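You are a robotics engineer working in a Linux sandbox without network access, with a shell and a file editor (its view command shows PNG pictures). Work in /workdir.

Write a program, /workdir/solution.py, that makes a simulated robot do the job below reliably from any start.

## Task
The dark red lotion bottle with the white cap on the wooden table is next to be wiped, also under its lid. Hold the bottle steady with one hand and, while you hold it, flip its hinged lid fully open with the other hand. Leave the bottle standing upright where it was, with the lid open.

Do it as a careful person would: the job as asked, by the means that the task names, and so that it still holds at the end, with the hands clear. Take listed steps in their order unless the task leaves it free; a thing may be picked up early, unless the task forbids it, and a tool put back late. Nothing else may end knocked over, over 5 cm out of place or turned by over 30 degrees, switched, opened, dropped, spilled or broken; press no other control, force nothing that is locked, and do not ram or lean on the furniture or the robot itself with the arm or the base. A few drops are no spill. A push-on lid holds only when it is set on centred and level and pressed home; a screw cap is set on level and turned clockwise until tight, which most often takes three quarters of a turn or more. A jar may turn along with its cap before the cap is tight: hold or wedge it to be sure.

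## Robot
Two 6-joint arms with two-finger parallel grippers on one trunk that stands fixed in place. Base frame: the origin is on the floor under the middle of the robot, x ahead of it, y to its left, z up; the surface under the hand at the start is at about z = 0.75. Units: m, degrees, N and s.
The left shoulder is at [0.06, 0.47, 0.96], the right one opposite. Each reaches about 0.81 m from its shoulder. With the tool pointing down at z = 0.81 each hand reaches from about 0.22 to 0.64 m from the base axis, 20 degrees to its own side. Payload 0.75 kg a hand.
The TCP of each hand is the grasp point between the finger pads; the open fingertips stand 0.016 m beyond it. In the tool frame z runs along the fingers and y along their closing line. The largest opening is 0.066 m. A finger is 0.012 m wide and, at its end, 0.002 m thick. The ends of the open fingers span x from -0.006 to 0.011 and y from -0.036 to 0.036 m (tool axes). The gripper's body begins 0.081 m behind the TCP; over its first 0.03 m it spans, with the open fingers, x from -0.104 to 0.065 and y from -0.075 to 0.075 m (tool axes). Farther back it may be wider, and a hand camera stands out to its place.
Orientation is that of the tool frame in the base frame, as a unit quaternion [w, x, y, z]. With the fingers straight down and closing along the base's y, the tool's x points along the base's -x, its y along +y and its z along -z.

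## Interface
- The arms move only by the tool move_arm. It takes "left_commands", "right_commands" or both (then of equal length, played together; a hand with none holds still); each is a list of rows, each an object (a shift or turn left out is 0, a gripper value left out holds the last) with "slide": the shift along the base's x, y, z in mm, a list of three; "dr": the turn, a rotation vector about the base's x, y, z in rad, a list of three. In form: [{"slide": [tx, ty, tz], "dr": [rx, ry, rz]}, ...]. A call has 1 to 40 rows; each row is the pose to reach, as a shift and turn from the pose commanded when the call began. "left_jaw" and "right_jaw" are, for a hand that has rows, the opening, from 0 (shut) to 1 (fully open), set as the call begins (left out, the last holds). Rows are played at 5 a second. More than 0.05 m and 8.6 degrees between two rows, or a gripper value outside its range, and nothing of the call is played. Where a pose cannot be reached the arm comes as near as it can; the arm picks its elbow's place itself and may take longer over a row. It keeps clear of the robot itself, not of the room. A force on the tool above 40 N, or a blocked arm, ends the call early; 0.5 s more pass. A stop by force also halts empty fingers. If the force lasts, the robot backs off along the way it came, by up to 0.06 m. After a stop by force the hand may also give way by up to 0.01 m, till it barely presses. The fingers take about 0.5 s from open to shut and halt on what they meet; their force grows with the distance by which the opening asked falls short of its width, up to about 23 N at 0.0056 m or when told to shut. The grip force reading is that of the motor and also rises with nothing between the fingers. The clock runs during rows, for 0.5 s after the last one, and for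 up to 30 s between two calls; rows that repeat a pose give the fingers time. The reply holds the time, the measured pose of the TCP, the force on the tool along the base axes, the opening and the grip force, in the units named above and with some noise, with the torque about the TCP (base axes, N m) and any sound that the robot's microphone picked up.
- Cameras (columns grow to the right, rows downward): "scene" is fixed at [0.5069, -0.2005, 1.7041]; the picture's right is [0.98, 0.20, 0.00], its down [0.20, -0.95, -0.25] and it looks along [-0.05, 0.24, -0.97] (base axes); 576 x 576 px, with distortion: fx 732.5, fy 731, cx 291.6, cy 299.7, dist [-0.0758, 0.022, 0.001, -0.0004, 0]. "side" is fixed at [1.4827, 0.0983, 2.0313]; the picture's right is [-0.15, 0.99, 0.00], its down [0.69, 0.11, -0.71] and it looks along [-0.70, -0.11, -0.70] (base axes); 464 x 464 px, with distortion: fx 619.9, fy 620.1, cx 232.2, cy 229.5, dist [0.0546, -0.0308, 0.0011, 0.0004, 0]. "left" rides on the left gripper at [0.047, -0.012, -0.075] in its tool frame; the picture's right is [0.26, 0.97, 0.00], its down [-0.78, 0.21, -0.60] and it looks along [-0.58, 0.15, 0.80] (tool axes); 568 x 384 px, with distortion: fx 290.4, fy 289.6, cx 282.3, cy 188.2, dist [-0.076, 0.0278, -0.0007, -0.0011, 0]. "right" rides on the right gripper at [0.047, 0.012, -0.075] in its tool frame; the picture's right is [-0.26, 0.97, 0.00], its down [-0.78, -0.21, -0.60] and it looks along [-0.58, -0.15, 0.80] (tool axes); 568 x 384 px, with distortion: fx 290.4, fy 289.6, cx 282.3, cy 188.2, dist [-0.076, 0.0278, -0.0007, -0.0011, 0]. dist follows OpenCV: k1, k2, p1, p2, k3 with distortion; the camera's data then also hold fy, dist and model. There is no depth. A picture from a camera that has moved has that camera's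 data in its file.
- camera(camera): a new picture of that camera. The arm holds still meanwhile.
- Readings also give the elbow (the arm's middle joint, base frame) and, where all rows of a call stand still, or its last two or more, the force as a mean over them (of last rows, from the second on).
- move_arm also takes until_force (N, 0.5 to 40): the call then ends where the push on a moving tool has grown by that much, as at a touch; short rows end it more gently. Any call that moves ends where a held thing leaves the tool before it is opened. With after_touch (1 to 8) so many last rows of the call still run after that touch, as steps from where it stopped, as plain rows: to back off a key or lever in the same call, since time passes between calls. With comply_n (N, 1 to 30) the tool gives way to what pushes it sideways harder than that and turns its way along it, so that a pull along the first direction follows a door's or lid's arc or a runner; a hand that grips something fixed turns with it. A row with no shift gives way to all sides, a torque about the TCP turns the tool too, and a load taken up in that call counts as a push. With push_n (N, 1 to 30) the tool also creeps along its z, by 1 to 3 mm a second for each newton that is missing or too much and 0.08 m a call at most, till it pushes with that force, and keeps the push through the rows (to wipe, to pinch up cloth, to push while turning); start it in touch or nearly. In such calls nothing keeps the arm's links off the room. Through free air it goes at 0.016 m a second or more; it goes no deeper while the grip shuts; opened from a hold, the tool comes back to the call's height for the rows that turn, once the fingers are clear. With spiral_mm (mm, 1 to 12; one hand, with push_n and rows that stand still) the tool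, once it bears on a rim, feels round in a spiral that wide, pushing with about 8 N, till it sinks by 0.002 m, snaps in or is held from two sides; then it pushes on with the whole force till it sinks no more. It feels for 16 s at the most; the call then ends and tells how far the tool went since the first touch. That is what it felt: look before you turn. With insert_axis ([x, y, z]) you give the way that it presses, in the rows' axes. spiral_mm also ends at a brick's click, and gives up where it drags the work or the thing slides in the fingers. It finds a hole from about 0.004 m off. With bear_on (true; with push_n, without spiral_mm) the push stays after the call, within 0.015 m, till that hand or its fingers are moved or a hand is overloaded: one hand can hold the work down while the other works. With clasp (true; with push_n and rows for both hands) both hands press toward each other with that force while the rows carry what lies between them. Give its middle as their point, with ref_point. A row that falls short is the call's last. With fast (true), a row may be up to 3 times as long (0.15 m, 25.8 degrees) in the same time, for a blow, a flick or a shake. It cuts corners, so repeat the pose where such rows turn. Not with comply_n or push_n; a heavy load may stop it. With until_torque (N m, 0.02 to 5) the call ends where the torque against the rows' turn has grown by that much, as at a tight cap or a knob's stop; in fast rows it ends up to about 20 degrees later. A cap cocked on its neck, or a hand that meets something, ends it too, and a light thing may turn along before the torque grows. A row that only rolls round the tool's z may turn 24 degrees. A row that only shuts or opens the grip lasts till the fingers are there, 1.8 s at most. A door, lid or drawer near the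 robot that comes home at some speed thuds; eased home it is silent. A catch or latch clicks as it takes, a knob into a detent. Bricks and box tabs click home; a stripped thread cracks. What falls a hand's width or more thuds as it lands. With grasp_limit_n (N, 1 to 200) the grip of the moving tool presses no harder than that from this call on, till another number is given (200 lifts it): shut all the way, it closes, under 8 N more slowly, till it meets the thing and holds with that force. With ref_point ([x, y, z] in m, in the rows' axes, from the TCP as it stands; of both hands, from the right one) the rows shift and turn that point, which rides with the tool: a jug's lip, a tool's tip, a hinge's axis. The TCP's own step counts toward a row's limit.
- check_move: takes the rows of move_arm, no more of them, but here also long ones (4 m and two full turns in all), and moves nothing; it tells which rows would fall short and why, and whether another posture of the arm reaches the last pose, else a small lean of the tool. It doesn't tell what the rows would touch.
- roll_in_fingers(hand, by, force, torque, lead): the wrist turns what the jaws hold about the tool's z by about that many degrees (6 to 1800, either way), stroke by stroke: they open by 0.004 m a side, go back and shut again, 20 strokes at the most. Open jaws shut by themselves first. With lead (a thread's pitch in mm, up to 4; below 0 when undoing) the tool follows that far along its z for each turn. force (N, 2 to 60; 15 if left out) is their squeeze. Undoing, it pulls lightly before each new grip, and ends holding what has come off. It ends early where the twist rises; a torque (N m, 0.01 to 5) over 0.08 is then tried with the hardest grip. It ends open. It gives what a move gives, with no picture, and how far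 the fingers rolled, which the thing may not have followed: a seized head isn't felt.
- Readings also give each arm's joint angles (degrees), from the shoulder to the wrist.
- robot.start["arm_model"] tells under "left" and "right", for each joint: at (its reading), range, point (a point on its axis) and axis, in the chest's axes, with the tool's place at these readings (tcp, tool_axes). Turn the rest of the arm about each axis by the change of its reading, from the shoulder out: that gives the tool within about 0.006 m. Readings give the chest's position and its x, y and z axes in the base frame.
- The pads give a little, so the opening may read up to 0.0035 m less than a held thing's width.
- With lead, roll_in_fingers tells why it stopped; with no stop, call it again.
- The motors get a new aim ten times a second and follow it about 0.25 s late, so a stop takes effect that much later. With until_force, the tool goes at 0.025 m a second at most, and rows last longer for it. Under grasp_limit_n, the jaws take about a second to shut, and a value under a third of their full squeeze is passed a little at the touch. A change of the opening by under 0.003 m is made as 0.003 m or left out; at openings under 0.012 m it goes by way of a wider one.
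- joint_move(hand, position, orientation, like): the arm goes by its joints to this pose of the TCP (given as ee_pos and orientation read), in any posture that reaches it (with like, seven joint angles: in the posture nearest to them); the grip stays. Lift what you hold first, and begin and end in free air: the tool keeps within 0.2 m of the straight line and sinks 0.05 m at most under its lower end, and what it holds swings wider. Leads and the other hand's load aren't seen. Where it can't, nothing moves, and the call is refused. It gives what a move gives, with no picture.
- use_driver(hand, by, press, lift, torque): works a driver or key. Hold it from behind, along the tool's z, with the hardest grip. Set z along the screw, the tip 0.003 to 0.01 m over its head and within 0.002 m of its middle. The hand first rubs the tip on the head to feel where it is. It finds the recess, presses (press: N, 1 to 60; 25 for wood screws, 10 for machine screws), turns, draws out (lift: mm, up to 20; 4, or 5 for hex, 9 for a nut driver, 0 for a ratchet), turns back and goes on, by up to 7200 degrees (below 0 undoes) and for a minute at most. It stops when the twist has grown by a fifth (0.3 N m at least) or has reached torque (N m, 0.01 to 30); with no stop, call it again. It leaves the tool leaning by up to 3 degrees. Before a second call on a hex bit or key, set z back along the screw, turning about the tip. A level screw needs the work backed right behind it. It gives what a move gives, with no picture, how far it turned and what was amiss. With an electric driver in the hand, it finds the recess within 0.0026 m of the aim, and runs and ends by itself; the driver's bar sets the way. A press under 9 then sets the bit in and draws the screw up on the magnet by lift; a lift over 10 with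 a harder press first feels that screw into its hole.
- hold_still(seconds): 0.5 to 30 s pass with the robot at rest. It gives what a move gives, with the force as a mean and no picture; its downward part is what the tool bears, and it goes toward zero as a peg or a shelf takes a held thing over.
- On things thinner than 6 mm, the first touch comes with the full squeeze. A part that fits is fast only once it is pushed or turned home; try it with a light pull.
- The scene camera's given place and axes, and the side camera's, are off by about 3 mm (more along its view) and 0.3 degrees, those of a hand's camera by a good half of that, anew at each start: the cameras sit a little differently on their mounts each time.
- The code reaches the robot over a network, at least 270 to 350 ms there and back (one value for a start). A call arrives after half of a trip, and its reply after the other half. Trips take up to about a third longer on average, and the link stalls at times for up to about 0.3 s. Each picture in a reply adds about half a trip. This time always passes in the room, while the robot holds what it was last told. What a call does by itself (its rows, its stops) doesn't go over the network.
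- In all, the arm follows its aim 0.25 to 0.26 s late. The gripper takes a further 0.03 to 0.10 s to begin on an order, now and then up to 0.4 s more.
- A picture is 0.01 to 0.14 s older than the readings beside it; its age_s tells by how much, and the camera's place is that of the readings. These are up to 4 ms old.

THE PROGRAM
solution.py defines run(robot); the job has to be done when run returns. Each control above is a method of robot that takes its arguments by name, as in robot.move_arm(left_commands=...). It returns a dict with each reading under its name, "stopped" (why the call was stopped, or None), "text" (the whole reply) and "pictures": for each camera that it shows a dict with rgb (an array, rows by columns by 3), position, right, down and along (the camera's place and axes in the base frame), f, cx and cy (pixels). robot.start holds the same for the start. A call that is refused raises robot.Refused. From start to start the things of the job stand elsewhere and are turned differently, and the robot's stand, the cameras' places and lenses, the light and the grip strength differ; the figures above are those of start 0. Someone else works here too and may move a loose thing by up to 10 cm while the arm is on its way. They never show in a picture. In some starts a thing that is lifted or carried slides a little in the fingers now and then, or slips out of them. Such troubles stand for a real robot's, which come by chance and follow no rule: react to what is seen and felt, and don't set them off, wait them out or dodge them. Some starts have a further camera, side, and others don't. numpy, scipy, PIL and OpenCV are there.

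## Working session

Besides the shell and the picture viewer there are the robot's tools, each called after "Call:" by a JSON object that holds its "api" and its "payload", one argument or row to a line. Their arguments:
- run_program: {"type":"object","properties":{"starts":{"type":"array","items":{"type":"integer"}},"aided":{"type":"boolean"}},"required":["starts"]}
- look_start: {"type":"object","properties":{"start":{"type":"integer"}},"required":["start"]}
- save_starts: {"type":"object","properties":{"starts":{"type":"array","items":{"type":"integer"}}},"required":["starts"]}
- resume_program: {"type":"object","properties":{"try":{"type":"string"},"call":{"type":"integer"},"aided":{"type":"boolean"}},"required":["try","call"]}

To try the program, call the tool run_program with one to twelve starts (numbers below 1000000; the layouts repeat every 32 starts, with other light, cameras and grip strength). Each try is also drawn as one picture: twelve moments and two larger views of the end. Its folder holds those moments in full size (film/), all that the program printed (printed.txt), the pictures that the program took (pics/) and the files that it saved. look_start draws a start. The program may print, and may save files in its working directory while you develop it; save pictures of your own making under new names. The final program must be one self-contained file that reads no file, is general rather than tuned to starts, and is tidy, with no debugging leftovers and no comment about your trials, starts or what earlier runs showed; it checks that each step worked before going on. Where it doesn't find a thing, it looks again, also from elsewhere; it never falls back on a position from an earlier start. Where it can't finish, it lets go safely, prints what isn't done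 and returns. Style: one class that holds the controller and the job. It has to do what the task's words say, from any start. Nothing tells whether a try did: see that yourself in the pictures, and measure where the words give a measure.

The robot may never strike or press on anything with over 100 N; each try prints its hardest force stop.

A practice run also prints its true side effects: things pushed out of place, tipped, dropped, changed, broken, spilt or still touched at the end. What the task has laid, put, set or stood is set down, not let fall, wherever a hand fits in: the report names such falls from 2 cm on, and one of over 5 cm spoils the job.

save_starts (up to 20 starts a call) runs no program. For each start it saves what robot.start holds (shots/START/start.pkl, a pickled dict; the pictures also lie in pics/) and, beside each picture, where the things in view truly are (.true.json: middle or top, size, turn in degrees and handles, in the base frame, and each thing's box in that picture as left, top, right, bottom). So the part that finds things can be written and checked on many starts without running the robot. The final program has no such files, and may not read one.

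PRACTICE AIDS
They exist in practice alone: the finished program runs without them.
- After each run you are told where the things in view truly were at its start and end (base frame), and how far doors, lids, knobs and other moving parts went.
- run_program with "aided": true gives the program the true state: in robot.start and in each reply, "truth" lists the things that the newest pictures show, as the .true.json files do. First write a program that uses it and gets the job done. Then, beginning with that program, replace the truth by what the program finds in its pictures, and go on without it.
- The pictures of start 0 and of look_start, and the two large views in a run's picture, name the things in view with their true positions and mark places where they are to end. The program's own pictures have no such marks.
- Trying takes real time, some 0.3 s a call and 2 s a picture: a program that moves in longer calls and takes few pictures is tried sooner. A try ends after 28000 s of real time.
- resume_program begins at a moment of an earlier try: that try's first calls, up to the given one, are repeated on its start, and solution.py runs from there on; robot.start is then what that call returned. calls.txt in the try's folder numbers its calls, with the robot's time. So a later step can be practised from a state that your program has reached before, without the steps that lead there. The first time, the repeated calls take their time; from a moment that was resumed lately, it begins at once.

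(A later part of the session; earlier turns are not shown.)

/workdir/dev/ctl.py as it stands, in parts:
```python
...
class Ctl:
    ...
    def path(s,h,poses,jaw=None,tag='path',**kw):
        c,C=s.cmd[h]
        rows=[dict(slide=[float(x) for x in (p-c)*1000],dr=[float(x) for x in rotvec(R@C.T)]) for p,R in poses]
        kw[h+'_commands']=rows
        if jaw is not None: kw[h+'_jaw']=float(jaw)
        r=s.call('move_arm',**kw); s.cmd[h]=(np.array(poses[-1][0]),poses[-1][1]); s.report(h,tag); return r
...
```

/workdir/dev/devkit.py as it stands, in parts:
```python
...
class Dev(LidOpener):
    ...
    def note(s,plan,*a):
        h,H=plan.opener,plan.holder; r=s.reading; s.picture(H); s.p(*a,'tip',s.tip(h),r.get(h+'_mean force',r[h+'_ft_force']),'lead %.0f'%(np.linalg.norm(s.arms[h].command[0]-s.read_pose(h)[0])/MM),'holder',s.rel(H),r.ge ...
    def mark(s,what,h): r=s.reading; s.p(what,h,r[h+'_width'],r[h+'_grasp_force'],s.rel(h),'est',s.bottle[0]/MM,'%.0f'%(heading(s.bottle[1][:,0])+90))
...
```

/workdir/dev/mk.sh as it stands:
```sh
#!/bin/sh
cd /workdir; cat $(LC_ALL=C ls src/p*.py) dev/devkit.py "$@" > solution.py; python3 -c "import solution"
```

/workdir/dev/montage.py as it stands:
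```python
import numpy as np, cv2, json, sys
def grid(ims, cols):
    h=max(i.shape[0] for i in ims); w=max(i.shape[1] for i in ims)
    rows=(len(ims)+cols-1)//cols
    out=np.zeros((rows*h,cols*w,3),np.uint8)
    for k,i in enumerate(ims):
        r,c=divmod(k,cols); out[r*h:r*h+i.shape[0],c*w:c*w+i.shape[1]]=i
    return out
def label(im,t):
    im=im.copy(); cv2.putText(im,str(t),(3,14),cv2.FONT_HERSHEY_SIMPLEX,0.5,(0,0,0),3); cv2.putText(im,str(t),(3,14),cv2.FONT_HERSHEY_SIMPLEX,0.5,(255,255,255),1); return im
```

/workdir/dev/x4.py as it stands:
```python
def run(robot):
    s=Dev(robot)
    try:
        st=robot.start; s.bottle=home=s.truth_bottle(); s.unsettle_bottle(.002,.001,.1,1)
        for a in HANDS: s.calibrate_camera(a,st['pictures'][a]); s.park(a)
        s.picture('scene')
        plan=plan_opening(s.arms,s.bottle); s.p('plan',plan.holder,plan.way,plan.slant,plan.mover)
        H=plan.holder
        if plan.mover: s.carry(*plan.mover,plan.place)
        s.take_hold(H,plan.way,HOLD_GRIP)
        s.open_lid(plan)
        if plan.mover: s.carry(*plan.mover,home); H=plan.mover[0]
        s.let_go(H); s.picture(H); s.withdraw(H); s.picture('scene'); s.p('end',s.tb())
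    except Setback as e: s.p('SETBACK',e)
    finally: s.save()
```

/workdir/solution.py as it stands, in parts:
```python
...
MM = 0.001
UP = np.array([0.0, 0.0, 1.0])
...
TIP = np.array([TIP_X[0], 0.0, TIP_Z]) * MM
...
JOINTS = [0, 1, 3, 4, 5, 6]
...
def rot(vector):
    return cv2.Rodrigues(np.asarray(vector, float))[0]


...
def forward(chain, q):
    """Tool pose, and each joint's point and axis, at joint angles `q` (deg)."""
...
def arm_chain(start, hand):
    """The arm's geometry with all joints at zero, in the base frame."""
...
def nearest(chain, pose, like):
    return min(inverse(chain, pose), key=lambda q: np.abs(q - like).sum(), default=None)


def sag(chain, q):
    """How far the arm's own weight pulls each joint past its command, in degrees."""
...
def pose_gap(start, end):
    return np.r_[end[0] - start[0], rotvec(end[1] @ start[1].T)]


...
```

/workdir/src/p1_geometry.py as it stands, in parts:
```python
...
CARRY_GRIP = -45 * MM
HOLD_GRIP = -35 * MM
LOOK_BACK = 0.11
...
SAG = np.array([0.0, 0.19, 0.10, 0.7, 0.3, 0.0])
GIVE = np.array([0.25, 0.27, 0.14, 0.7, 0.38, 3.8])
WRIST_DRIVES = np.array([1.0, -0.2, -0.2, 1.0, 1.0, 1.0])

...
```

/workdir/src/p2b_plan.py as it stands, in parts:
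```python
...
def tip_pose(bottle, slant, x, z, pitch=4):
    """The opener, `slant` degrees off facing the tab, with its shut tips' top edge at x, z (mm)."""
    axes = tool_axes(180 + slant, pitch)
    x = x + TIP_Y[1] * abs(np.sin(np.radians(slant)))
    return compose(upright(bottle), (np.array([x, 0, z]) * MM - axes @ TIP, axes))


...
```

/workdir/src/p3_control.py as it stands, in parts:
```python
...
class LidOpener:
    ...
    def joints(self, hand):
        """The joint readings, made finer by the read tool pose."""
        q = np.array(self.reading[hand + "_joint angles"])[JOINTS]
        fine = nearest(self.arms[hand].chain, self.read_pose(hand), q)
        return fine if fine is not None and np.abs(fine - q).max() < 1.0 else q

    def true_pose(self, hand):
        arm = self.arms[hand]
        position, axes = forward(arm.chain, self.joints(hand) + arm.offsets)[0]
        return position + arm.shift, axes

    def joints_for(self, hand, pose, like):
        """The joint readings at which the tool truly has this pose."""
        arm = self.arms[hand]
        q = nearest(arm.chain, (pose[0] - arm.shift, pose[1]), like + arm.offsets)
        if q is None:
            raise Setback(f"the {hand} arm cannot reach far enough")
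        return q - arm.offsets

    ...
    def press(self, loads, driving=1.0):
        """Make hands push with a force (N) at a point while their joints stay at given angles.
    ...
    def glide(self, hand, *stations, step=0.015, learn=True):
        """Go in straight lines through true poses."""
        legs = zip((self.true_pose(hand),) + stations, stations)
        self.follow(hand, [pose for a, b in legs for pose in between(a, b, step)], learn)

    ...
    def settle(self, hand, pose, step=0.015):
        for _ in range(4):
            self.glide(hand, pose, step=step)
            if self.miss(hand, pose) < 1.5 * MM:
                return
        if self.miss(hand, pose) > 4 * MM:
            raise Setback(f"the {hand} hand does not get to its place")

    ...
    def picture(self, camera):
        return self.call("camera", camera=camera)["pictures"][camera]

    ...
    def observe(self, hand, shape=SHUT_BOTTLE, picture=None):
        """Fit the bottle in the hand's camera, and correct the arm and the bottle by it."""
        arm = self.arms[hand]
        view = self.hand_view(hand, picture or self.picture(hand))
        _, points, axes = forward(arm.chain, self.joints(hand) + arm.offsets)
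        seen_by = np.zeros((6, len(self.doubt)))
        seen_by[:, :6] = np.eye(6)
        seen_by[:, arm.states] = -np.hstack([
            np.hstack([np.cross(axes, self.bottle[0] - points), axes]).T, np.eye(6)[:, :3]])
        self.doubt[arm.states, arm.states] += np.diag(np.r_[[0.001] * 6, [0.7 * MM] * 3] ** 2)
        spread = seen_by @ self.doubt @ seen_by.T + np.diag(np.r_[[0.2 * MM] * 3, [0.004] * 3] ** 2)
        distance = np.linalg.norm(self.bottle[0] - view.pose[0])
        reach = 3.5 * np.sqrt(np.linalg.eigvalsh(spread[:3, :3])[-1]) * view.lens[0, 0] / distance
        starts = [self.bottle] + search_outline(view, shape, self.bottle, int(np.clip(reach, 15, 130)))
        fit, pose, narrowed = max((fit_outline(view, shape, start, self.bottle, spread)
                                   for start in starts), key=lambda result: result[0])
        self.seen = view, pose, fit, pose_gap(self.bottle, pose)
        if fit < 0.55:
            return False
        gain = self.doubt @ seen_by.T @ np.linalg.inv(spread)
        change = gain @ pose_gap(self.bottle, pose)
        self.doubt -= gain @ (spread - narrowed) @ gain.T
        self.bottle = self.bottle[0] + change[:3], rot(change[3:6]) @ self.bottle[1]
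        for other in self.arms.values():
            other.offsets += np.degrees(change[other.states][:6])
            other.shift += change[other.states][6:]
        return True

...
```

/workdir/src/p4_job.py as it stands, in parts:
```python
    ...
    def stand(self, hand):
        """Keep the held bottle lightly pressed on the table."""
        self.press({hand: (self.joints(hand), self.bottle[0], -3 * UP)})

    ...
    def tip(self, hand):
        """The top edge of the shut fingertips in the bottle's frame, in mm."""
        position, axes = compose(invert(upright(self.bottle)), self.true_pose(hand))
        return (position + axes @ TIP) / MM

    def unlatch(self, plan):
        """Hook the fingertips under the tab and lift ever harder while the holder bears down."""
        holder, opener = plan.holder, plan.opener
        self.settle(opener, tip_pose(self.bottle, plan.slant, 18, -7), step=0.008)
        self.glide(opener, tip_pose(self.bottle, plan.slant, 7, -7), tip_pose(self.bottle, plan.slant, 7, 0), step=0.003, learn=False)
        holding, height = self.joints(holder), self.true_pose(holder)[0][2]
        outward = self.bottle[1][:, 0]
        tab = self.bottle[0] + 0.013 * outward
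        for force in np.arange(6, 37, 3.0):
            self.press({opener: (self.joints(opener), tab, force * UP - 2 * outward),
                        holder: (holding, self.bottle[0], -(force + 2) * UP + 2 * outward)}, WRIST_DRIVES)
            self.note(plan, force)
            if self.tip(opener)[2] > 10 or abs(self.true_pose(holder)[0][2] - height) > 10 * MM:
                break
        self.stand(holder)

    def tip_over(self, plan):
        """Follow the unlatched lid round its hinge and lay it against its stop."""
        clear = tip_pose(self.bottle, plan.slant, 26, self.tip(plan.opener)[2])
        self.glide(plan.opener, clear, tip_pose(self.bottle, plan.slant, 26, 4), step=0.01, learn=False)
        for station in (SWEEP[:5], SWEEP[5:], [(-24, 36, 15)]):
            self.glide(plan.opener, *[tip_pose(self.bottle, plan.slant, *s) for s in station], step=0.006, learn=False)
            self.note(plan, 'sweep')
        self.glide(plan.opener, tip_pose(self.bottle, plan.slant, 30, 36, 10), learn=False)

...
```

```bash
cd /workdir && cat > dev/k3.py <<'E'
import sys,pickle; sys.path.insert(0,'.')
from solution import *
np.set_printoptions(precision=2,suppress=True,linewidth=190,floatmode='fixed',sign=' ')
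run,h=sys.argv[1:3]
log=pickle.load(open(run+'/log.pkl','rb')); st=log[0][2]; ch=arm_chain(st,h); cmd=None; q0=None
for i,(c,kw,r) in enumerate(log):
    if c=='joint_move' and kw['hand']==h:
        w,x,y,z=kw['orientation']; cmd=(np.array(kw['position']),Rotation.from_quat([x,y,z,w]).as_matrix())
    elif c=='move_arm' and h+'_commands' in kw and cmd is not None:
        row=kw[h+'_commands'][-1]; cmd=(cmd[0]+np.array(row['slide'])*MM,rot(row['dr'])@cmd[1])
    else: continue
    if not('left_commands' in kw and 'right_commands' in kw): continue
    q=np.array(r[h+'_joint angles'])[JOINTS]; w,x,y,z=r[h+'_orientation']
    P=(np.array(r[h+'_ee_pos']),Rotation.from_quat([x,y,z,w]).as_matrix()); q=nearest(ch,P,q)
    if q0 is None: q0=q; print('q',q)
    qc=nearest(ch,cmd,q); _,pts,ax=forward(ch,q); F=np.array(r.get(h+'_mean force',r[h+'_ft_force']))
    tau=np.cross(ax,P[0]-pts)@F+ax@np.array(r[h+'_torque']); lev=np.cross(ax,P[0]+P[1]@TIP-pts)@UP
    print(i,'dq',(q-q0)[1:5],'e',(q-qc-sag(ch,q))[1:5],'tau',tau[1:5],'F/joint',(tau/lev)[1:5].round(0),'T',np.array(r[h+'_torque']))
print('lev',lev)
E
python3 dev/k3.py runs/011_start4 right; python3 dev/k3.py runs/011_start23 right;  python3 dev/k3.py runs/010_start4 right | tail -8
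```

```text
q [ 34.17  38.68 103.53  -8.98 -47.35   5.63]
26 dq [ 0.00  0.00  0.00  0.00] e [ 0.70  0.42  0.14  0.07] tau [ 3.37  3.24 -0.19  1.03] F/joint [ -5.00  -8.00 -12.00  -5.00] T [-0.02 -0.11  0.07]
28 dq [-0.06 -0.07 -0.19 -0.34] e [ 1.17  0.52 -0.35  0.43] tau [ 5.41  4.37 -0.25  1.93] F/joint [ -9.00 -11.00 -16.00  -9.00] T [-0.23  0.21 -0.04]
30 dq [-0.10 -0.15 -0.20 -0.48] e [ 1.69  0.68 -0.23  0.86] tau [ 6.98  5.56 -0.22  2.55] F/joint [-11.00 -14.00 -14.00 -12.00] T [-0.28  0.41 -0.07]
32 dq [-0.08 -0.19 -0.41 -0.50] e [ 2.26  0.88 -0.50  1.22] tau [ 9.10  6.59 -0.30  3.32] F/joint [-14.00 -17.00 -19.00 -16.00] T [-0.40  0.46 -0.03]
34 dq [-0.08 -0.18 -0.07 -0.57] e [ 2.75  1.11  0.01  1.41] tau [11.70  8.07 -0.36  3.62] F/joint [-18.00 -20.00 -24.00 -17.00] T [ 0.08 -0.18  0.11]
36 dq [-0.11 -0.22 -0.01 -0.43] e [ 3.22  1.22 -0.30  1.86] tau [13.15  8.70 -0.33  4.59] F/joint [-21.00 -22.00 -22.00 -21.00] T [-0.41  0.34  0.06]
38 dq [-0.05 -0.26 -0.19 -0.55] e [ 3.81  1.39 -0.59  1.83] tau [15.43 10.28 -0.36  4.97] F/joint [-24.00 -26.00 -23.00 -23.00] T [ 0.00  0.04 -0.06]
40 dq [-0.08 -0.30 -0.06 -0.40] e [ 4.23  1.56 -0.32  2.33] tau [17.28 11.33 -0.51  6.04] F/joint [-27.00 -28.00 -33.00 -28.00] T [-0.53  0.51 -0.09]
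42 dq [-0.03 -0.31 -0.05 -0.48] e [ 4.81  1.75 -0.46  2.33] tau [19.61 11.91 -0.47  6.97] F/joint [-31.00 -30.00 -31.00 -32.00] T [-0.69  0.66  0.02]
44 dq [ 0.05 -0.38 -0.37 -0.65] e [ 5.35  1.86 -0.84  2.49] tau [21.67 13.88 -0.54  7.24] F/joint [-34.00 -35.00 -33.00 -34.00] T [-0.29  0.30 -0.04]
46 dq [-4.55 -2.15  0.01 -3.68] e [ 1.18  0.31 -0.18 -0.14] tau [ 9.57  6.12 -0.29  3.24] F/joint [-15.00 -14.00 -16.00 -15.00] T [-0.24  0.18  0.02]
lev [ 0.00 -0.64 -0.42  0.02 -0.21 -0.00]
q [ 30.81  56.01  66.02 -77.10 -56.39  53.73]
33 dq [ 0.00  0.00  0.00  0.00] e [ 0.84 -0.02 -0.37  0.33] tau [ 3.63  1.95 -0.65  1.32] F/joint [ -6.00  -5.00  -4.00 -11.00] T [-0.22 -0.07 -0.29]
35 dq [ 0.02 -0.16  0.37 -0.44] e [ 1.29  0.18 -0.74  0.17] tau [ 5.10  3.32 -1.05  0.96] F/joint [-8.00 -9.00 -7.00 -8.00] T [-0.08  0.04 -0.41]
37 dq [-0.07 -0.05  0.38 -0.34] e [ 1.70  0.62 -1.41  0.85] tau [ 7.77  4.98 -1.69  1.54] F/joint [-12.00 -13.00 -11.00 -13.00] T [-0.33  0.08 -0.65]
39 dq [-0.05 -0.19  0.45 -0.47] e [ 2.36  0.52 -1.66  0.76] tau [ 9.19  5.07 -2.13  2.30] F/joint [-14.00 -13.00 -14.00 -19.00] T [-0.56 -0.10 -0.15]
41 dq [-0.02 -0.25  0.44 -0.55] e [ 2.91  0.76 -2.05  0.95] tau [11.81  8.35 -3.15  1.20] F/joint [-18.00 -22.00 -21.00 -10.00] T [-0.39  0.07 -0.64]
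43 dq [-0.02 -0.27  0.43 -0.54] e [ 3.40  0.97 -2.35  1.18] tau [13.58 10.03 -3.83  0.69] F/joint [-21.00 -27.00 -26.00  -6.00] T [-0.25  0.10 -0.44]
45 dq [ 0.02 -0.39  0.28 -0.54] e [ 3.97  1.02 -2.80  1.31] tau [15.95  8.13 -3.30  4.07] F/joint [-24.00 -22.00 -22.00 -34.00] T [-0.61 -0.05  0.11]
47 dq [ 0.10 -0.43  0.43 -0.71] e [ 4.55  1.27 -2.81  1.27] tau [17.54  9.01 -3.49  4.94] F/joint [-27.00 -24.00 -23.00 -42.00] T [-0.84 -0.13 -0.60]
49 dq [-0.33 -1.27  3.08 -1.93] e [ 4.57  0.62 -0.63  0.36] tau [18.13  8.88 -3.12  4.70] F/joint [-27.00 -23.00 -20.00 -39.00] T [-0.05 -0.03 -0.07]
lev [ 0.00 -0.66 -0.38  0.15 -0.12  0.00]
35 dq [-0.17 -0.25 -0.28  0.57] e [ 3.80  1.10 -0.69  1.61] tau [15.00  8.95 -0.41  5.05] F/joint [-24.00 -22.00 -24.00 -24.00] T [-0.18  0.28 -0.07]
37 dq [-0.22 -0.24  0.14  0.65] e [ 4.09  1.21 -0.31  1.84] tau [16.51  8.77 -0.26  5.69] F/joint [-26.00 -22.00 -16.00 -27.00] T [-0.33  0.38  0.14]
39 dq [-0.19 -0.24  0.37  0.56] e [ 4.45  1.32 -0.11  1.92] tau [17.73  9.53 -0.28  6.20] F/joint [-28.00 -24.00 -18.00 -29.00] T [-0.42  0.55 -0.09]
41 dq [-0.16 -0.22  0.33  0.40] e [ 4.82  1.46 -0.17  1.91] tau [19.30 10.27 -0.31  6.87] F/joint [-31.00 -26.00 -20.00 -32.00] T [-0.58  0.69 -0.07]
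43 dq [-0.12 -0.30  0.19  0.46] e [ 5.20  1.49 -0.34  2.13] tau [20.72 11.87 -0.41  7.03] F/joint [-33.00 -30.00 -25.00 -33.00] T [-0.27  0.45 -0.08]
45 dq [-0.08 -0.34 -0.29  0.32] e [ 5.57  1.56 -0.84  2.14] tau [22.63 12.18 -0.42  7.67] F/joint [-36.00 -31.00 -25.00 -36.00] T [-0.31  0.42 -0.12]
47 dq [-1.35 -1.41  0.69 -1.57] e [ 4.63  0.59  0.12  0.42] tau [ 18.87   8.80   0.01   5.97] F/joint [-30.00 -22.00   1.00 -28.00] T [ 0.29 -0.19  0.00]
lev [ 0.00 -0.64 -0.41  0.02 -0.21  0.00]/workdir/dev/k3.py:18: RuntimeWarning: divide by zero encountered in divide
  print(i,'dq',(q-q0)[1:5],'e',(q-qc-sag(ch,q))[1:5],'tau',tau[1:5],'F/joint',(tau/lev)[1:5].round(0),'T',np.array(r[h+'_torque']))
/workdir/dev/k3.py:18: RuntimeWarning: divide by zero encountered in divide
  print(i,'dq',(q-q0)[1:5],'e',(q-qc-sag(ch,q))[1:5],'tau',tau[1:5],'F/joint',(tau/lev)[1:5].round(0),'T',np.array(r[h+'_torque']))
/workdir/dev/k3.py:18: RuntimeWarning: divide by zero encountered in divide
  print(i,'dq',(q-q0)[1:5],'e',(q-qc-sag(ch,q))[1:5],'tau',tau[1:5],'F/joint',(tau/lev)[1:5].round(0),'T',np.array(r[h+'_torque']))
```

```bash
cd /workdir && python3 - <<'E'
import cv2,glob,sys
sys.path.insert(0,'dev')
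from montage import *
fs=sorted(glob.glob('runs/011_start30/fit_*.png'))+sorted(glob.glob('runs/011_start28/fit_*.png'))[-3:]
cv2.imwrite('v/a.png',grid([label(cv2.imread(f),f[-20:]) for f in fs],3))
E
```

```text
(no output)
```

View /workdir/v/a.png

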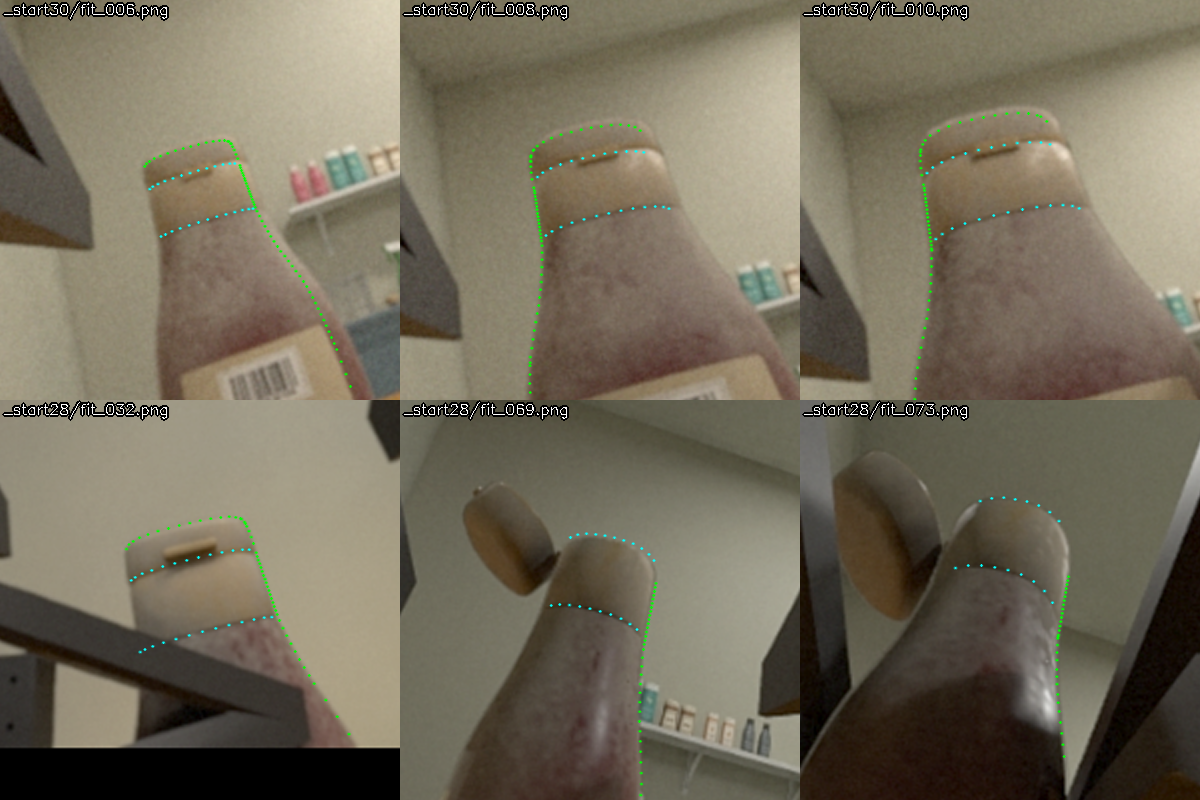

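```bash
cd /workdir && cat > dev/k4.py <<'E'
import sys,pickle; sys.path.insert(0,'.')
from solution import *
np.set_printoptions(precision=2,suppress=True,linewidth=190,floatmode='fixed',sign=' ')
for run in sys.argv[1:]:
  h='right'
  log=pickle.load(open(run+'/log.pkl','rb')); st=log[0][2]; ch=arm_chain(st,h); cmd=None; out=[]; P=None
  for i,(c,kw,r) in enumerate(log):
    if c=='joint_move' and kw['hand']==h:
        w,x,y,z=kw['orientation']; cmd=(np.array(kw['position']),Rotation.from_quat([x,y,z,w]).as_matrix())
    elif c=='move_arm' and h+'_commands' in kw and cmd is not None:
        row=kw[h+'_commands'][-1]; cmd=(cmd[0]+np.array(row['slide'])*MM,rot(row['dr'])@cmd[1])
    else: continue
    if P is not None and 'left_commands' in kw and 'right_commands' in kw:
        g=pose_gap(P,cmd); out.append((i,'lead %.0f'%(np.linalg.norm(g[:3])/MM),'ang %.1f'%np.degrees(np.linalg.norm(g[3:])),nearest(ch,cmd,q)-q,len(kw[h+'_commands']),'dt %.1f'%(r['t']-t),r['stopped'] and r['stopped'][:60]))
    q=np.array(r[h+'_joint angles'])[JOINTS]; w,x,y,z=r[h+'_orientation']; t=r['t']
    P=(np.array(r[h+'_ee_pos']),Rotation.from_quat([x,y,z,w]).as_matrix()); q=nearest(ch,P,q)
  print(run)
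  for o in out[-4:]: print(*o)
E
python3 dev/k4.py runs/010_start23 runs/010_start4 runs/011_start23 runs/011_start4; python3 - <<'E'
import pickle
log=pickle.load(open('/workdir/runs/010_start23/log.pkl','rb')); print(log[47][2]['text'][:900])
E
```

```text
runs/010_start23
41 lead 90 ang 8.1 [ 0.14 -6.05 -1.86  2.62 -1.08  0.64] 4 dt 2.2 None
43 lead 96 ang 8.9 [ 0.15 -6.41 -1.98  2.86 -1.10  0.18] 4 dt 2.3 None
45 lead 101 ang 9.4 [ 0.18 -6.86 -1.90  3.11 -1.08  0.03] 4 dt 2.2 None
47 lead 106 ang 9.9 [ 0.15 -7.16 -2.13  3.24 -1.28  0.22] 4 dt 2.1 stopped in row 4 (right hand): the arm was blocked; the comm
runs/010_start4
41 lead 88 ang 10.2 [-0.07 -6.25 -1.71  0.16 -2.25  0.15] 4 dt 2.1 None
43 lead 93 ang 10.7 [-0.07 -6.62 -1.85  0.23 -2.25  0.08] 4 dt 2.0 None
45 lead 98 ang 11.3 [-0.10 -7.00 -1.88  0.39 -2.46  0.06] 4 dt 2.0 None
47 lead 103 ang 11.8 [ 0.01 -7.37 -1.95  0.90 -2.48 -0.29] 4 dt 1.8 stopped in row 3 (right hand): the force on the tool passed 
runs/011_start23
43 lead 77 ang 7.5 [ 0.47 -5.18 -1.32  2.63 -1.27 -0.21] 4 dt 2.2 None
45 lead 85 ang 8.3 [ 0.47 -5.71 -1.48  2.94 -1.40 -0.21] 4 dt 2.1 None
47 lead 94 ang 9.1 [ 0.47 -6.25 -1.64  3.25 -1.54 -0.19] 4 dt 2.1 None
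49 lead 102 ang 9.9 [ 0.47 -6.78 -1.80  3.56 -1.68 -0.20] 4 dt 2.7 stopped in row 4 (right hand): the force on the tool passed 
runs/011_start4
40 lead 84 ang 9.9 [ 0.02 -5.73 -1.88  0.48 -2.36  0.36] 4 dt 2.0 None
42 lead 92 ang 10.9 [ 0.02 -6.24 -2.05  0.51 -2.59  0.38] 4 dt 2.1 None
44 lead 99 ang 11.8 [ 0.02 -6.74 -2.21  0.54 -2.83  0.40] 4 dt 2.0 None
46 lead 107 ang 12.7 [ 0.02 -7.25 -2.38  0.60 -3.06  0.40] 4 dt 2.0 None
t: 76.7
left_ee_pos: [0.5536, 0.0198, 0.8734]
left_orientation: [0.495, 0.481, 0.592, -0.417]
left_ft_force: [-1.3, -0.5, 0.2]
left_mean force: [0.87, -0.36, 31.6]
left_torque: [0.05, 0.09, 0.19]
left_width: 0.0503
left_grasp_force: 26.8
left_joint angles: [29.3, 55.4, 0.0, 70.5, -72.3, -52.4, 52.5]
left_elbow: [0.3051, 0.333, 1.081]
right_ee_pos: [0.5378, 0.0008, 0.894]
right_orientation: [-0.461, 0.562, -0.508, -0.461]
right_ft_force: [-4.0, -2.2, 0.0]
right_mean force: [13.13, 8.55, -32.42]
right_torque: [0.13, 0.04, 0.07]
right_width: 0.0
right_grasp_force: 20.0
right_joint angles: [29.3, 60.4, 0.0, 55.8, -86.1, -62.6, 61.9]
right_elbow: [0.3131, -0.3279, 1.056]
left joints allow a turn about the tool's z of: [220.0, -120.0]
right joints allow a turn about the tool's z of: [110.0, -230.0]
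chest position: [-0.0001, 0.0, 0.96]
chest axes: [[1.0, 0.0, 0.0], [0.0, 1.0, 0.0], [0.0, 0.0, 1
```

```bash
cd /workdir && python3 - <<'E'
p='src/p1_geometry.py'; s=open(p).read()
s=s.replace("GIVE = np.array([0.25, 0.27, 0.14, 0.7, 0.38, 3.8])","GIVE = np.array([0.25, 0.25, 0.14, 0.8, 0.36, 3.8])")
s=s.replace("[1.0, -0.2, -0.2, 1.0, 1.0, 1.0]","[1.0, -0.7, -0.6, 2.0, 2.0, 1.0]").replace("HOLD_GRIP = -35","HOLD_GRIP = -33")
open(p,'w').write(s)
p='src/p3_control.py'; s=open(p).read()
s=s.replace("fit < 0.55","fit < 0.45")
open(p,'w').write(s)
p='src/p4_job.py'; s=open(p).read()
a=s.index("        self.settle(opener, tip_pose(self.bottle, plan.slant, 18, -7)"); b=s.index("    def tip_over")
s=s[:a]+'''        outside, under, hooked = (tip_pose(self.bottle, plan.slant, x, z)
                                  for x, z in ((18, -6), (7, -6), (7, 1)))
        self.settle(opener, outside, step=0.008)
        waists = {holder: self.joints(holder)[0],
                  opener: self.joints_for(opener, hooked, self.joints(opener))[0]}
        self.glide(opener, under, hooked, step=0.003, learn=False)
        height = self.true_pose(holder)[0][2]
        tab = self.bottle[0] + 0.013 * self.bottle[1][:, 0]
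        for force in np.arange(6, 46, 3.0):
            anchors = {hand: np.r_[waist, self.joints(hand)[1:]] for hand, waist in waists.items()}
            self.press({opener: (anchors[opener], tab, force * UP),
                        holder: (anchors[holder], self.bottle[0], -min(force + 5, 40) * UP)},
                       WRIST_DRIVES)
            self.note(plan, force)
            if self.tip(opener)[2] > 10 or abs(self.true_pose(holder)[0][2] - height) > 10 * MM:
                break
        self.stand(holder)

'''+s[b:]
open(p,'w').write(s)
p='dev/devkit.py'; s=open(p).read()
s=s.replace("r=s.reading; s.picture(H); s.p(","r=s.reading; (s.picture(H) if a[0]=='sweep' or a[0]%6==0 else 0); s.p(")
open(p,'w').write(s)
E
sh dev/mk.sh dev/x4.py
```

```text
(no output)
```

Call:
{"api": "run_program", "payload": {
  "starts": [4,23,30,0,1,2,3,5],
  "aided": true
}}

```text
start 4: the program ran to its end; ended at 108 s after 63 calls; force stops 0; side effects: none; picture: runs/012_start4/film.png
truly, at the start (base frame, m): dark red bottle middle [0.563, -0.085, 0.83], turned -45.0 degrees; dark red bottle's flip lid middle [0.563, -0.085, 0.912], turned to -0.0 degrees (shut 0.0, open 150.0); dark green bottle middle [0.673, 0.141, 0.77], turned 166.0 degrees
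truly, at the end (base frame, m): dark red bottle middle [0.558, -0.087, 0.83], turned -42.0 degrees; dark red bottle's flip lid middle [0.574, -0.068, 0.909], turned to 150.0 degrees (shut 0.0, open 150.0)
truly, parts that move: dark red bottle's flip lid turns from 0 (shut) to 150 (open) degrees: -0 at the start, -0 to 150 on the way, 150 at the end; dark green bottle's flip lid turns from 0 (shut) to 150 (open) degrees: -0 at the start, -0 to -0 on the way, -0 at the end; lilac bottle's flip lid turns from 0 (shut) to 150 (open) degrees: -0 at the start, -0 to -0 on the way, -0 at the end; beige bottle's flip lid turns from 0 (shut) to 150 (open) degrees: -0 at the start, -0 to -0 on the way, -0 at the end

start 23: the program ran to its end; ended at 154 s after 79 calls; force stops 0; side effects: none; picture: runs/012_start23/film.png
truly, at the start (base frame, m): dark red bottle middle [0.545, 0.014, 0.83], turned 80.0 degrees; dark red bottle's flip lid middle [0.545, 0.014, 0.912], turned to -0.0 degrees (shut 0.0, open 150.0); dark green bottle middle [0.673, 0.141, 0.77], turned 166.0 degrees
truly, at the end (base frame, m): dark red bottle middle [0.544, 0.013, 0.83], turned 76.0 degrees; dark red bottle's flip lid middle [0.519, 0.019, 0.909], turned to 147.7 degrees (shut 0.0, open 150.0)
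truly, parts that move: dark red bottle's flip lid turns from 0 (shut) to 150 (open) degrees: -0 at the start, -0 to 147.7 on the way, 147.7 at the end; dark green bottle's flip lid turns from 0 (shut) to 150 (open) degrees: -0 at the start, -0 to -0 on the way, -0 at the end; lilac bottle's flip lid turns from 0 (shut) to 150 (open) degrees: -0 at the start, -0 to -0 on the way, -0 at the end; beige bottle's flip lid turns from 0 (shut) to 150 (open) degrees: -0 at the start, -0 to -0 on the way, -0 at the end

start 30: the program ran to its end; ended at 145 s after 73 calls; force stops 0; side effects: none; picture: runs/012_start30/film.png
truly, at the start (base frame, m): dark red bottle middle [0.615, -0.088, 0.83], turned 97.0 degrees; dark red bottle's flip lid middle [0.615, -0.088, 0.912], turned to -0.0 degrees (shut 0.0, open 150.0); dark green bottle middle [0.673, 0.141, 0.77], turned 166.0 degrees
truly, at the end (base frame, m): dark red bottle middle [0.615, -0.089, 0.83], turned 99.0 degrees; dark red bottle's flip lid middle [0.59, -0.093, 0.909], turned to 150.0 degrees (shut 0.0, open 150.0)
truly, parts that move: dark red bottle's flip lid turns from 0 (shut) to 150 (open) degrees: -0 at the start, -0 to 150 on the way, 150 at the end; dark green bottle's flip lid turns from 0 (shut) to 150 (open) degrees: -0 at the start, -0 to -0 on the way, -0 at the end; lilac bottle's flip lid turns from 0 (shut) to 150 (open) degrees: -0 at the start, -0 to -0 on the way, -0 at the end; beige bottle's flip lid turns from 0 (shut) to 150 (open) degrees: -0 at the start, -0 to -0 on the way, -0 at the end

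start 0: the program ran to its end; ended at 152 s after 77 calls; force stops 0; side effects: none; picture: runs/012_start0/film.png
truly, at the start (base frame, m): dark red bottle middle [0.612, -0.094, 0.83], turned 109.0 degrees; dark red bottle's flip lid middle [0.612, -0.094, 0.912], turned to -0.0 degrees (shut 0.0, open 150.0)
truly, at the end (base frame, m): dark red bottle middle [0.612, -0.093, 0.83], turned 110.0 degrees; dark red bottle's flip lid middle [0.588, -0.102, 0.909], turned to 150.0 degrees (shut 0.0, open 150.0)
truly, parts that move: dark red bottle's flip lid turns from 0 (shut) to 150 (open) degrees: -0 at the start, -0 to 150 on the way, 150 at the end; dark green bottle's flip lid turns from 0 (shut) to 150 (open) degrees: -0 at the start, -0 to -0 on the way, -0 at the end; lilac bottle's flip lid turns from 0 (shut) to 150 (open) degrees: -0 at the start, -0 to -0 on the way, -0 at the end; beige bottle's flip lid turns from 0 (shut) to 150 (open) degrees: -0 at the start, -0 to -0 on the way, -0 at the end

start 1: the program ran to its end; ended at 112 s after 59 calls; force stops 0; side effects: none; picture: runs/012_start1/film.png
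truly, at the start (base frame, m): dark red bottle middle [0.491, 0.064, 0.83], turned 13.0 degrees; dark red bottle's flip lid middle [0.491, 0.064, 0.912], turned to -0.0 degrees (shut 0.0, open 150.0)
truly, at the end (base frame, m): dark red bottle middle [0.491, 0.064, 0.83], turned 13.0 degrees; dark red bottle's flip lid middle [0.485, 0.089, 0.909], turned to 147.9 degrees (shut 0.0, open 150.0)
truly, parts that move: dark red bottle's flip lid turns from 0 (shut) to 150 (open) degrees: -0 at the start, -0 to 147.9 on the way, 147.9 at the end; dark green bottle's flip lid turns from 0 (shut) to 150 (open) degrees: -0 at the start, -0 to -0 on the way, -0 at the end; lilac bottle's flip lid turns from 0 (shut) to 150 (open) degrees: -0 at the start, -0 to -0 on the way, -0 at the end; beige bottle's flip lid turns from 0 (shut) to 150 (open) degrees: -0 at the start, -0 to -0 on the way, -0 at the end

start 2: the program ran to its end; ended at 164 s after 85 calls; force stops 0; side effects: none; picture: runs/012_start2/film.png
truly, at the start (base frame, m): dark red bottle middle [0.495, 0.068, 0.83], turned 122.0 degrees; dark red bottle's flip lid middle [0.495, 0.068, 0.912], turned to -0.0 degrees (shut 0.0, open 150.0)
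truly, at the end (base frame, m): dark red bottle middle [0.496, 0.068, 0.83], turned 123.0 degrees; dark red bottle's flip lid middle [0.475, 0.055, 0.909], turned to 150.0 degrees (shut 0.0, open 150.0)
truly, parts that move: dark red bottle's flip lid turns from 0 (shut) to 150 (open) degrees: -0 at the start, -0 to 150 on the way, 150 at the end; dark green bottle's flip lid turns from 0 (shut) to 150 (open) degrees: -0 at the start, -0 to -0 on the way, -0 at the end; lilac bottle's flip lid turns from 0 (shut) to 150 (open) degrees: -0 at the start, -0 to -0 on the way, -0 at the end

start 3: the program ran to its end; ended at 116 s after 64 calls; force stops 0; side effects: none; picture: runs/012_start3/film.png
truly, at the start (base frame, m): dark red bottle middle [0.476, -0.046, 0.83], turned 15.0 degrees; dark red bottle's flip lid middle [0.476, -0.046, 0.912], turned to -0.0 degrees (shut 0.0, open 150.0); small trash bin middle [0.58, -0.5, 0.831], turned -60.0 degrees
truly, at the end (base frame, m): dark red bottle middle [0.486, -0.05, 0.83], turned 16.0 degrees; dark red bottle's flip lid middle [0.479, -0.025, 0.909], turned to 150.0 degrees (shut 0.0, open 150.0); small trash bin middle [0.58, -0.5, 0.831], turned -60.0 degrees
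truly, parts that move: dark red bottle's flip lid turns from 0 (shut) to 150 (open) degrees: -0 at the start, -0 to 150 on the way, 150 at the end; dark green bottle's flip lid turns from 0 (shut) to 150 (open) degrees: -0 at the start, -0 to -0 on the way, -0 at the end; lilac bottle's flip lid turns from 0 (shut) to 150 (open) degrees: -0 at the start, -0 to -0 on the way, -0 at the end; beige bottle's flip lid turns from 0 (shut) to 150 (open) degrees: -0 at the start, -0 to -0 on the way, -0 at the end

start 5: the program ran to its end; ended at 104 s after 56 calls; force stops 0; side effects: none; picture: runs/012_start5/film.png
truly, at the start (base frame, m): dark red bottle middle [0.522, 0.131, 0.83], turned -4.0 degrees; dark red bottle's flip lid middle [0.522, 0.131, 0.912], turned to -0.0 degrees (shut 0.0, open 150.0); dark green bottle middle [0.673, 0.191, 0.77], turned 166.0 degrees
truly, at the end (base frame, m): dark red bottle middle [0.521, 0.132, 0.83], turned -4.0 degrees; dark red bottle's flip lid middle [0.522, 0.156, 0.912], turned to 137.3 degrees (shut 0.0, open 150.0)
truly, parts that move: dark red bottle's flip lid turns from 0 (shut) to 150 (open) degrees: -0 at the start, -0 to 137.3 on the way, 137.3 at the end; dark green bottle's flip lid turns from 0 (shut) to 150 (open) degrees: -0 at the start, -0 to -0 on the way, -0 at the end; lilac bottle's flip lid turns from 0 (shut) to 150 (open) degrees: -0 at the start, -0 to -0 on the way, -0 at the end
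```

```bash
cd /workdir && for d in runs/012*; do echo "== $d $(grep plan $d/out.txt) fits $(grep observe $d/out.txt | awk '{printf "%s ",$5}')"; grep -E '^[0-9]+ [0-9.]+ tip' $d/out.txt | tail -2 | sed 's/  */ /g; s/\[ /[/g' | cut -c1-175;  grep sweep $d/out.txt | sed -n 2p | sed 's/  */ /g; s/\[ /[/g' | cut -c1-175; done
```

```text
== runs/012_start0 3 plan right 0 5 ('right', 0) fits 0.86 0.86 0.82 0.73 0.77 0.75 0.93 0.85 0.77 0.73 
40 18.0 tip [8.0 -0.1 1.6] [-4.55, 1.44, -13.22] lead 60 holder [-1.4 1.4 -32.0] [3.36, 1.33, 15.53] 0.0484 c=[0.539, -0.037, 0.83] y=-179 t=1 lid=1.4
41 21.0 tip [6.4 -2.3 31.3] [-0.39, -0.09, -6.59] lead 40 holder [-1.6 0.5 -32.2] [9.07, 5.49, 17.12] 0.0484 c=[0.54, -0.037, 0.83] y=-180 t=0 lid=118.8
49 sweep tip [-30.2 -0.5 18.3] [2.0, -1.3, 1.0] lead 16 holder [-1.8 0.5 -32.0] [5.1, 1.8, 3.4] 0.0484 c=[0.54, -0.037, 0.83] y=-180 t=1 lid=150.0
== runs/012_start1 3 plan left 0 -10 None fits 0.84 0.86 0.88 0.71 0.84 0.77 
32 21.0 tip [7.9 -0.6 0.5] [5.86, 4.25, -17.13] lead 66 holder [-0.0 -1.6 -30.1] [1.69, -1.38, 16.15] 0.0456 c=[0.49, 0.065, 0.83] y=13 t=1 lid=1.3
34 24.0 tip [7.1 4.3 35.0] [0.52, 0.89, -7.47] lead 40 holder [-0.2 -1.3 -30.3] [1.65, -2.46, 19.02] 0.0456 c=[0.49, 0.065, 0.83] y=13 t=1 lid=113.1
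42 sweep tip [-29.7 0.2 15.0] [-2.7, -1.2, 0.9] lead 18 holder [-0.1 -1.8 -29.9] [-0.1, 0.3, 2.6] 0.0456 c=[0.49, 0.065, 0.83] y=13 t=1 lid=147.6
== runs/012_start2 3 plan right 0 10 ('right', 0) fits 0.75 0.81 0.82 0.75 0.82 0.69 0.90 0.81 0.76 0.73 
46 24.0 tip [11.7 -0.5 1.2] [5.52, 0.86, -19.2] lead 55 holder [4.0 -0.7 -31.3] [-6.57, -8.02, 21.72] 0.0478 c=[0.496, 0.075, 0.831] y=152 t=2 lid=0.6
47 27.0 tip [9.0 -4.8 28.8] [1.44, 0.04, -10.15] lead 34 holder [5.2 -1.2 -31.5] [-4.9, -5.3, 23.46] 0.0478 c=[0.496, 0.075, 0.831] y=152 t=2 lid=125.2
55 sweep tip [-26.5 -2.8 17.0] [-4.1, 4.8, 3.5] lead 10 holder [6.2 -2.4 -31.1] [-2.8, -2.9, 3.9] 0.0471 c=[0.497, 0.075, 0.83] y=151 t=1 lid=150.0
== runs/012_start23 3 plan left 0 -15 ('left', 0) fits 0.72 0.72 0.71 0.70 0.88 0.75 0.81 0.73 0.79 0.69 
43 24.0 tip [7.2 -6.1 1.0] [11.64, 7.62, -21.94] lead 76 holder [-0.4 -3.3 -32.1] [-5.98, 1.24, 20.99] 0.048 c=[0.547, 0.015, 0.831] y=9 t=4 lid=0.7
44 27.0 tip [6.7 -3.2 47.0] [0.74, 1.16, -9.08] lead 39 holder [-0.9 -2.0 -32.8] [-3.59, 0.09, 22.98] 0.048 c=[0.547, 0.016, 0.831] y=10 t=4 lid=141.2
52 sweep tip [-29.3 -0.0 14.7] [12.4, 7.1, 0.4] lead 18 holder [-0.1 -1.9 -32.7] [0.0, 1.8, 5.1] 0.048 c=[0.547, 0.015, 0.831] y=10 t=4 lid=144.2
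== runs/012_start3 3 plan left 0 0 None fits 0.87 0.86 0.85 0.71 0.85 0.78 
38 24.0 tip [7.0 -0.5 1.3] [-11.17, -3.48, -18.6] lead 59 holder [3.7 2.0 -25.5] [1.51, -3.82, 19.53] 0.0417 c=[0.481, -0.046, 0.831] y=16 t=4 lid=1.1
39 27.0 tip [6.6 5.2 35.9] [-2.68, -0.61, -7.07] lead 32 holder [3.0 3.4 -26.2] [0.06, -1.55, 21.57] 0.042 c=[0.482, -0.045, 0.831] y=15 t=5 lid=141.5
47 sweep tip [-29.1 -0.5 12.1] [-10.1, -7.5, 1.0] lead 16 holder [2.2 4.0 -25.8] [0.0, -1.0, 4.5] 0.042 c=[0.483, -0.045, 0.831] y=16 t=5 lid=150.0
== runs/012_start30 3 plan right 0 10 ('right', 0) fits 0.65 0.66 0.74 0.64 0.77 0.71 0.89 0.85 0.79 0.72 
37 12.0 tip [8.7 -1.3 2.0] [-9.15, 5.61, -6.34] lead 44 holder [-0.4 -0.1 -31.6] [3.47, 1.88, 9.18] 0.0474 c=[0.542, -0.039, 0.83] y=177 t=0 lid=0.5
38 15.0 tip [8.1 -3.1 12.3] [-0.9, 0.62, -7.73] lead 43 holder [-0.6 -0.6 -31.4] [-0.21, 1.28, 13.0] 0.0474 c=[0.542, -0.039, 0.83] y=177 t=0 lid=103.4
46 sweep tip [-29.2 -2.1 19.2] [-2.0, 1.5, 1.3] lead 16 holder [-0.9 -0.6 -31.4] [4.8, 3.4, 3.3] 0.0474 c=[0.542, -0.04, 0.83] y=177 t=0 lid=150.0
== runs/012_start4 3 plan left 90 0 None fits 0.85 0.87 0.82 0.72 0.73 0.65 
37 30.0 tip [7.3 0.7 2.0] [-0.62, -0.03, -23.69] lead 80 holder [-2.4 -2.8 -33.0] [-4.35, 6.23, 26.6] 0.0328 c=[0.563, -0.083, 0.831] y=-43 t=4 lid=0.5
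38 33.0 tip [2.2 3.0 57.2] [1.96, 2.18, -21.19] lead 33 holder [-2.5 -3.0 -33.7] [-2.14, 3.38, 29.06] 0.033 c=[0.562, -0.083, 0.831] y=-42 t=4 lid=149.9
46 sweep tip [-31.2 0.6 17.8] [-1.1, -0.7, -0.2] lead 14 holder [-0.9 -3.1 -34.1] [-2.7, 2.4, 4.6] 0.0332 c=[0.562, -0.084, 0.831] y=-42 t=3 lid=150.0
== runs/012_start5 3 plan left 0 -25 None fits 0.85 0.89 0.86 0.78 0.80 0.75 
29 15.0 tip [8.6 -2.6 -0.8] [5.75, 7.29, -11.85] lead 61 holder [-1.7 -2.2 -32.7] [5.83, -2.18, 11.31] 0.0477 c=[0.521, 0.132, 0.83] y=-4 t=1 lid=0.5
31 18.0 tip [6.8 -1.7 22.1] [1.1, 2.1, -8.47] lead 49 holder [-1.8 -2.8 -32.6] [5.07, -2.57, 13.61] 0.0477 c=[0.52, 0.132, 0.83] y=-4 t=1 lid=106.3
39 sweep tip [-28.7 0.1 15.3] [-0.8, -1.1, 2.1] lead 22 holder [-2.2 -2.9 -32.6] [3.9, -2.5, 3.1] 0.0477 c=[0.52, 0.133, 0.83] y=-4 t=1 lid=129.7
```

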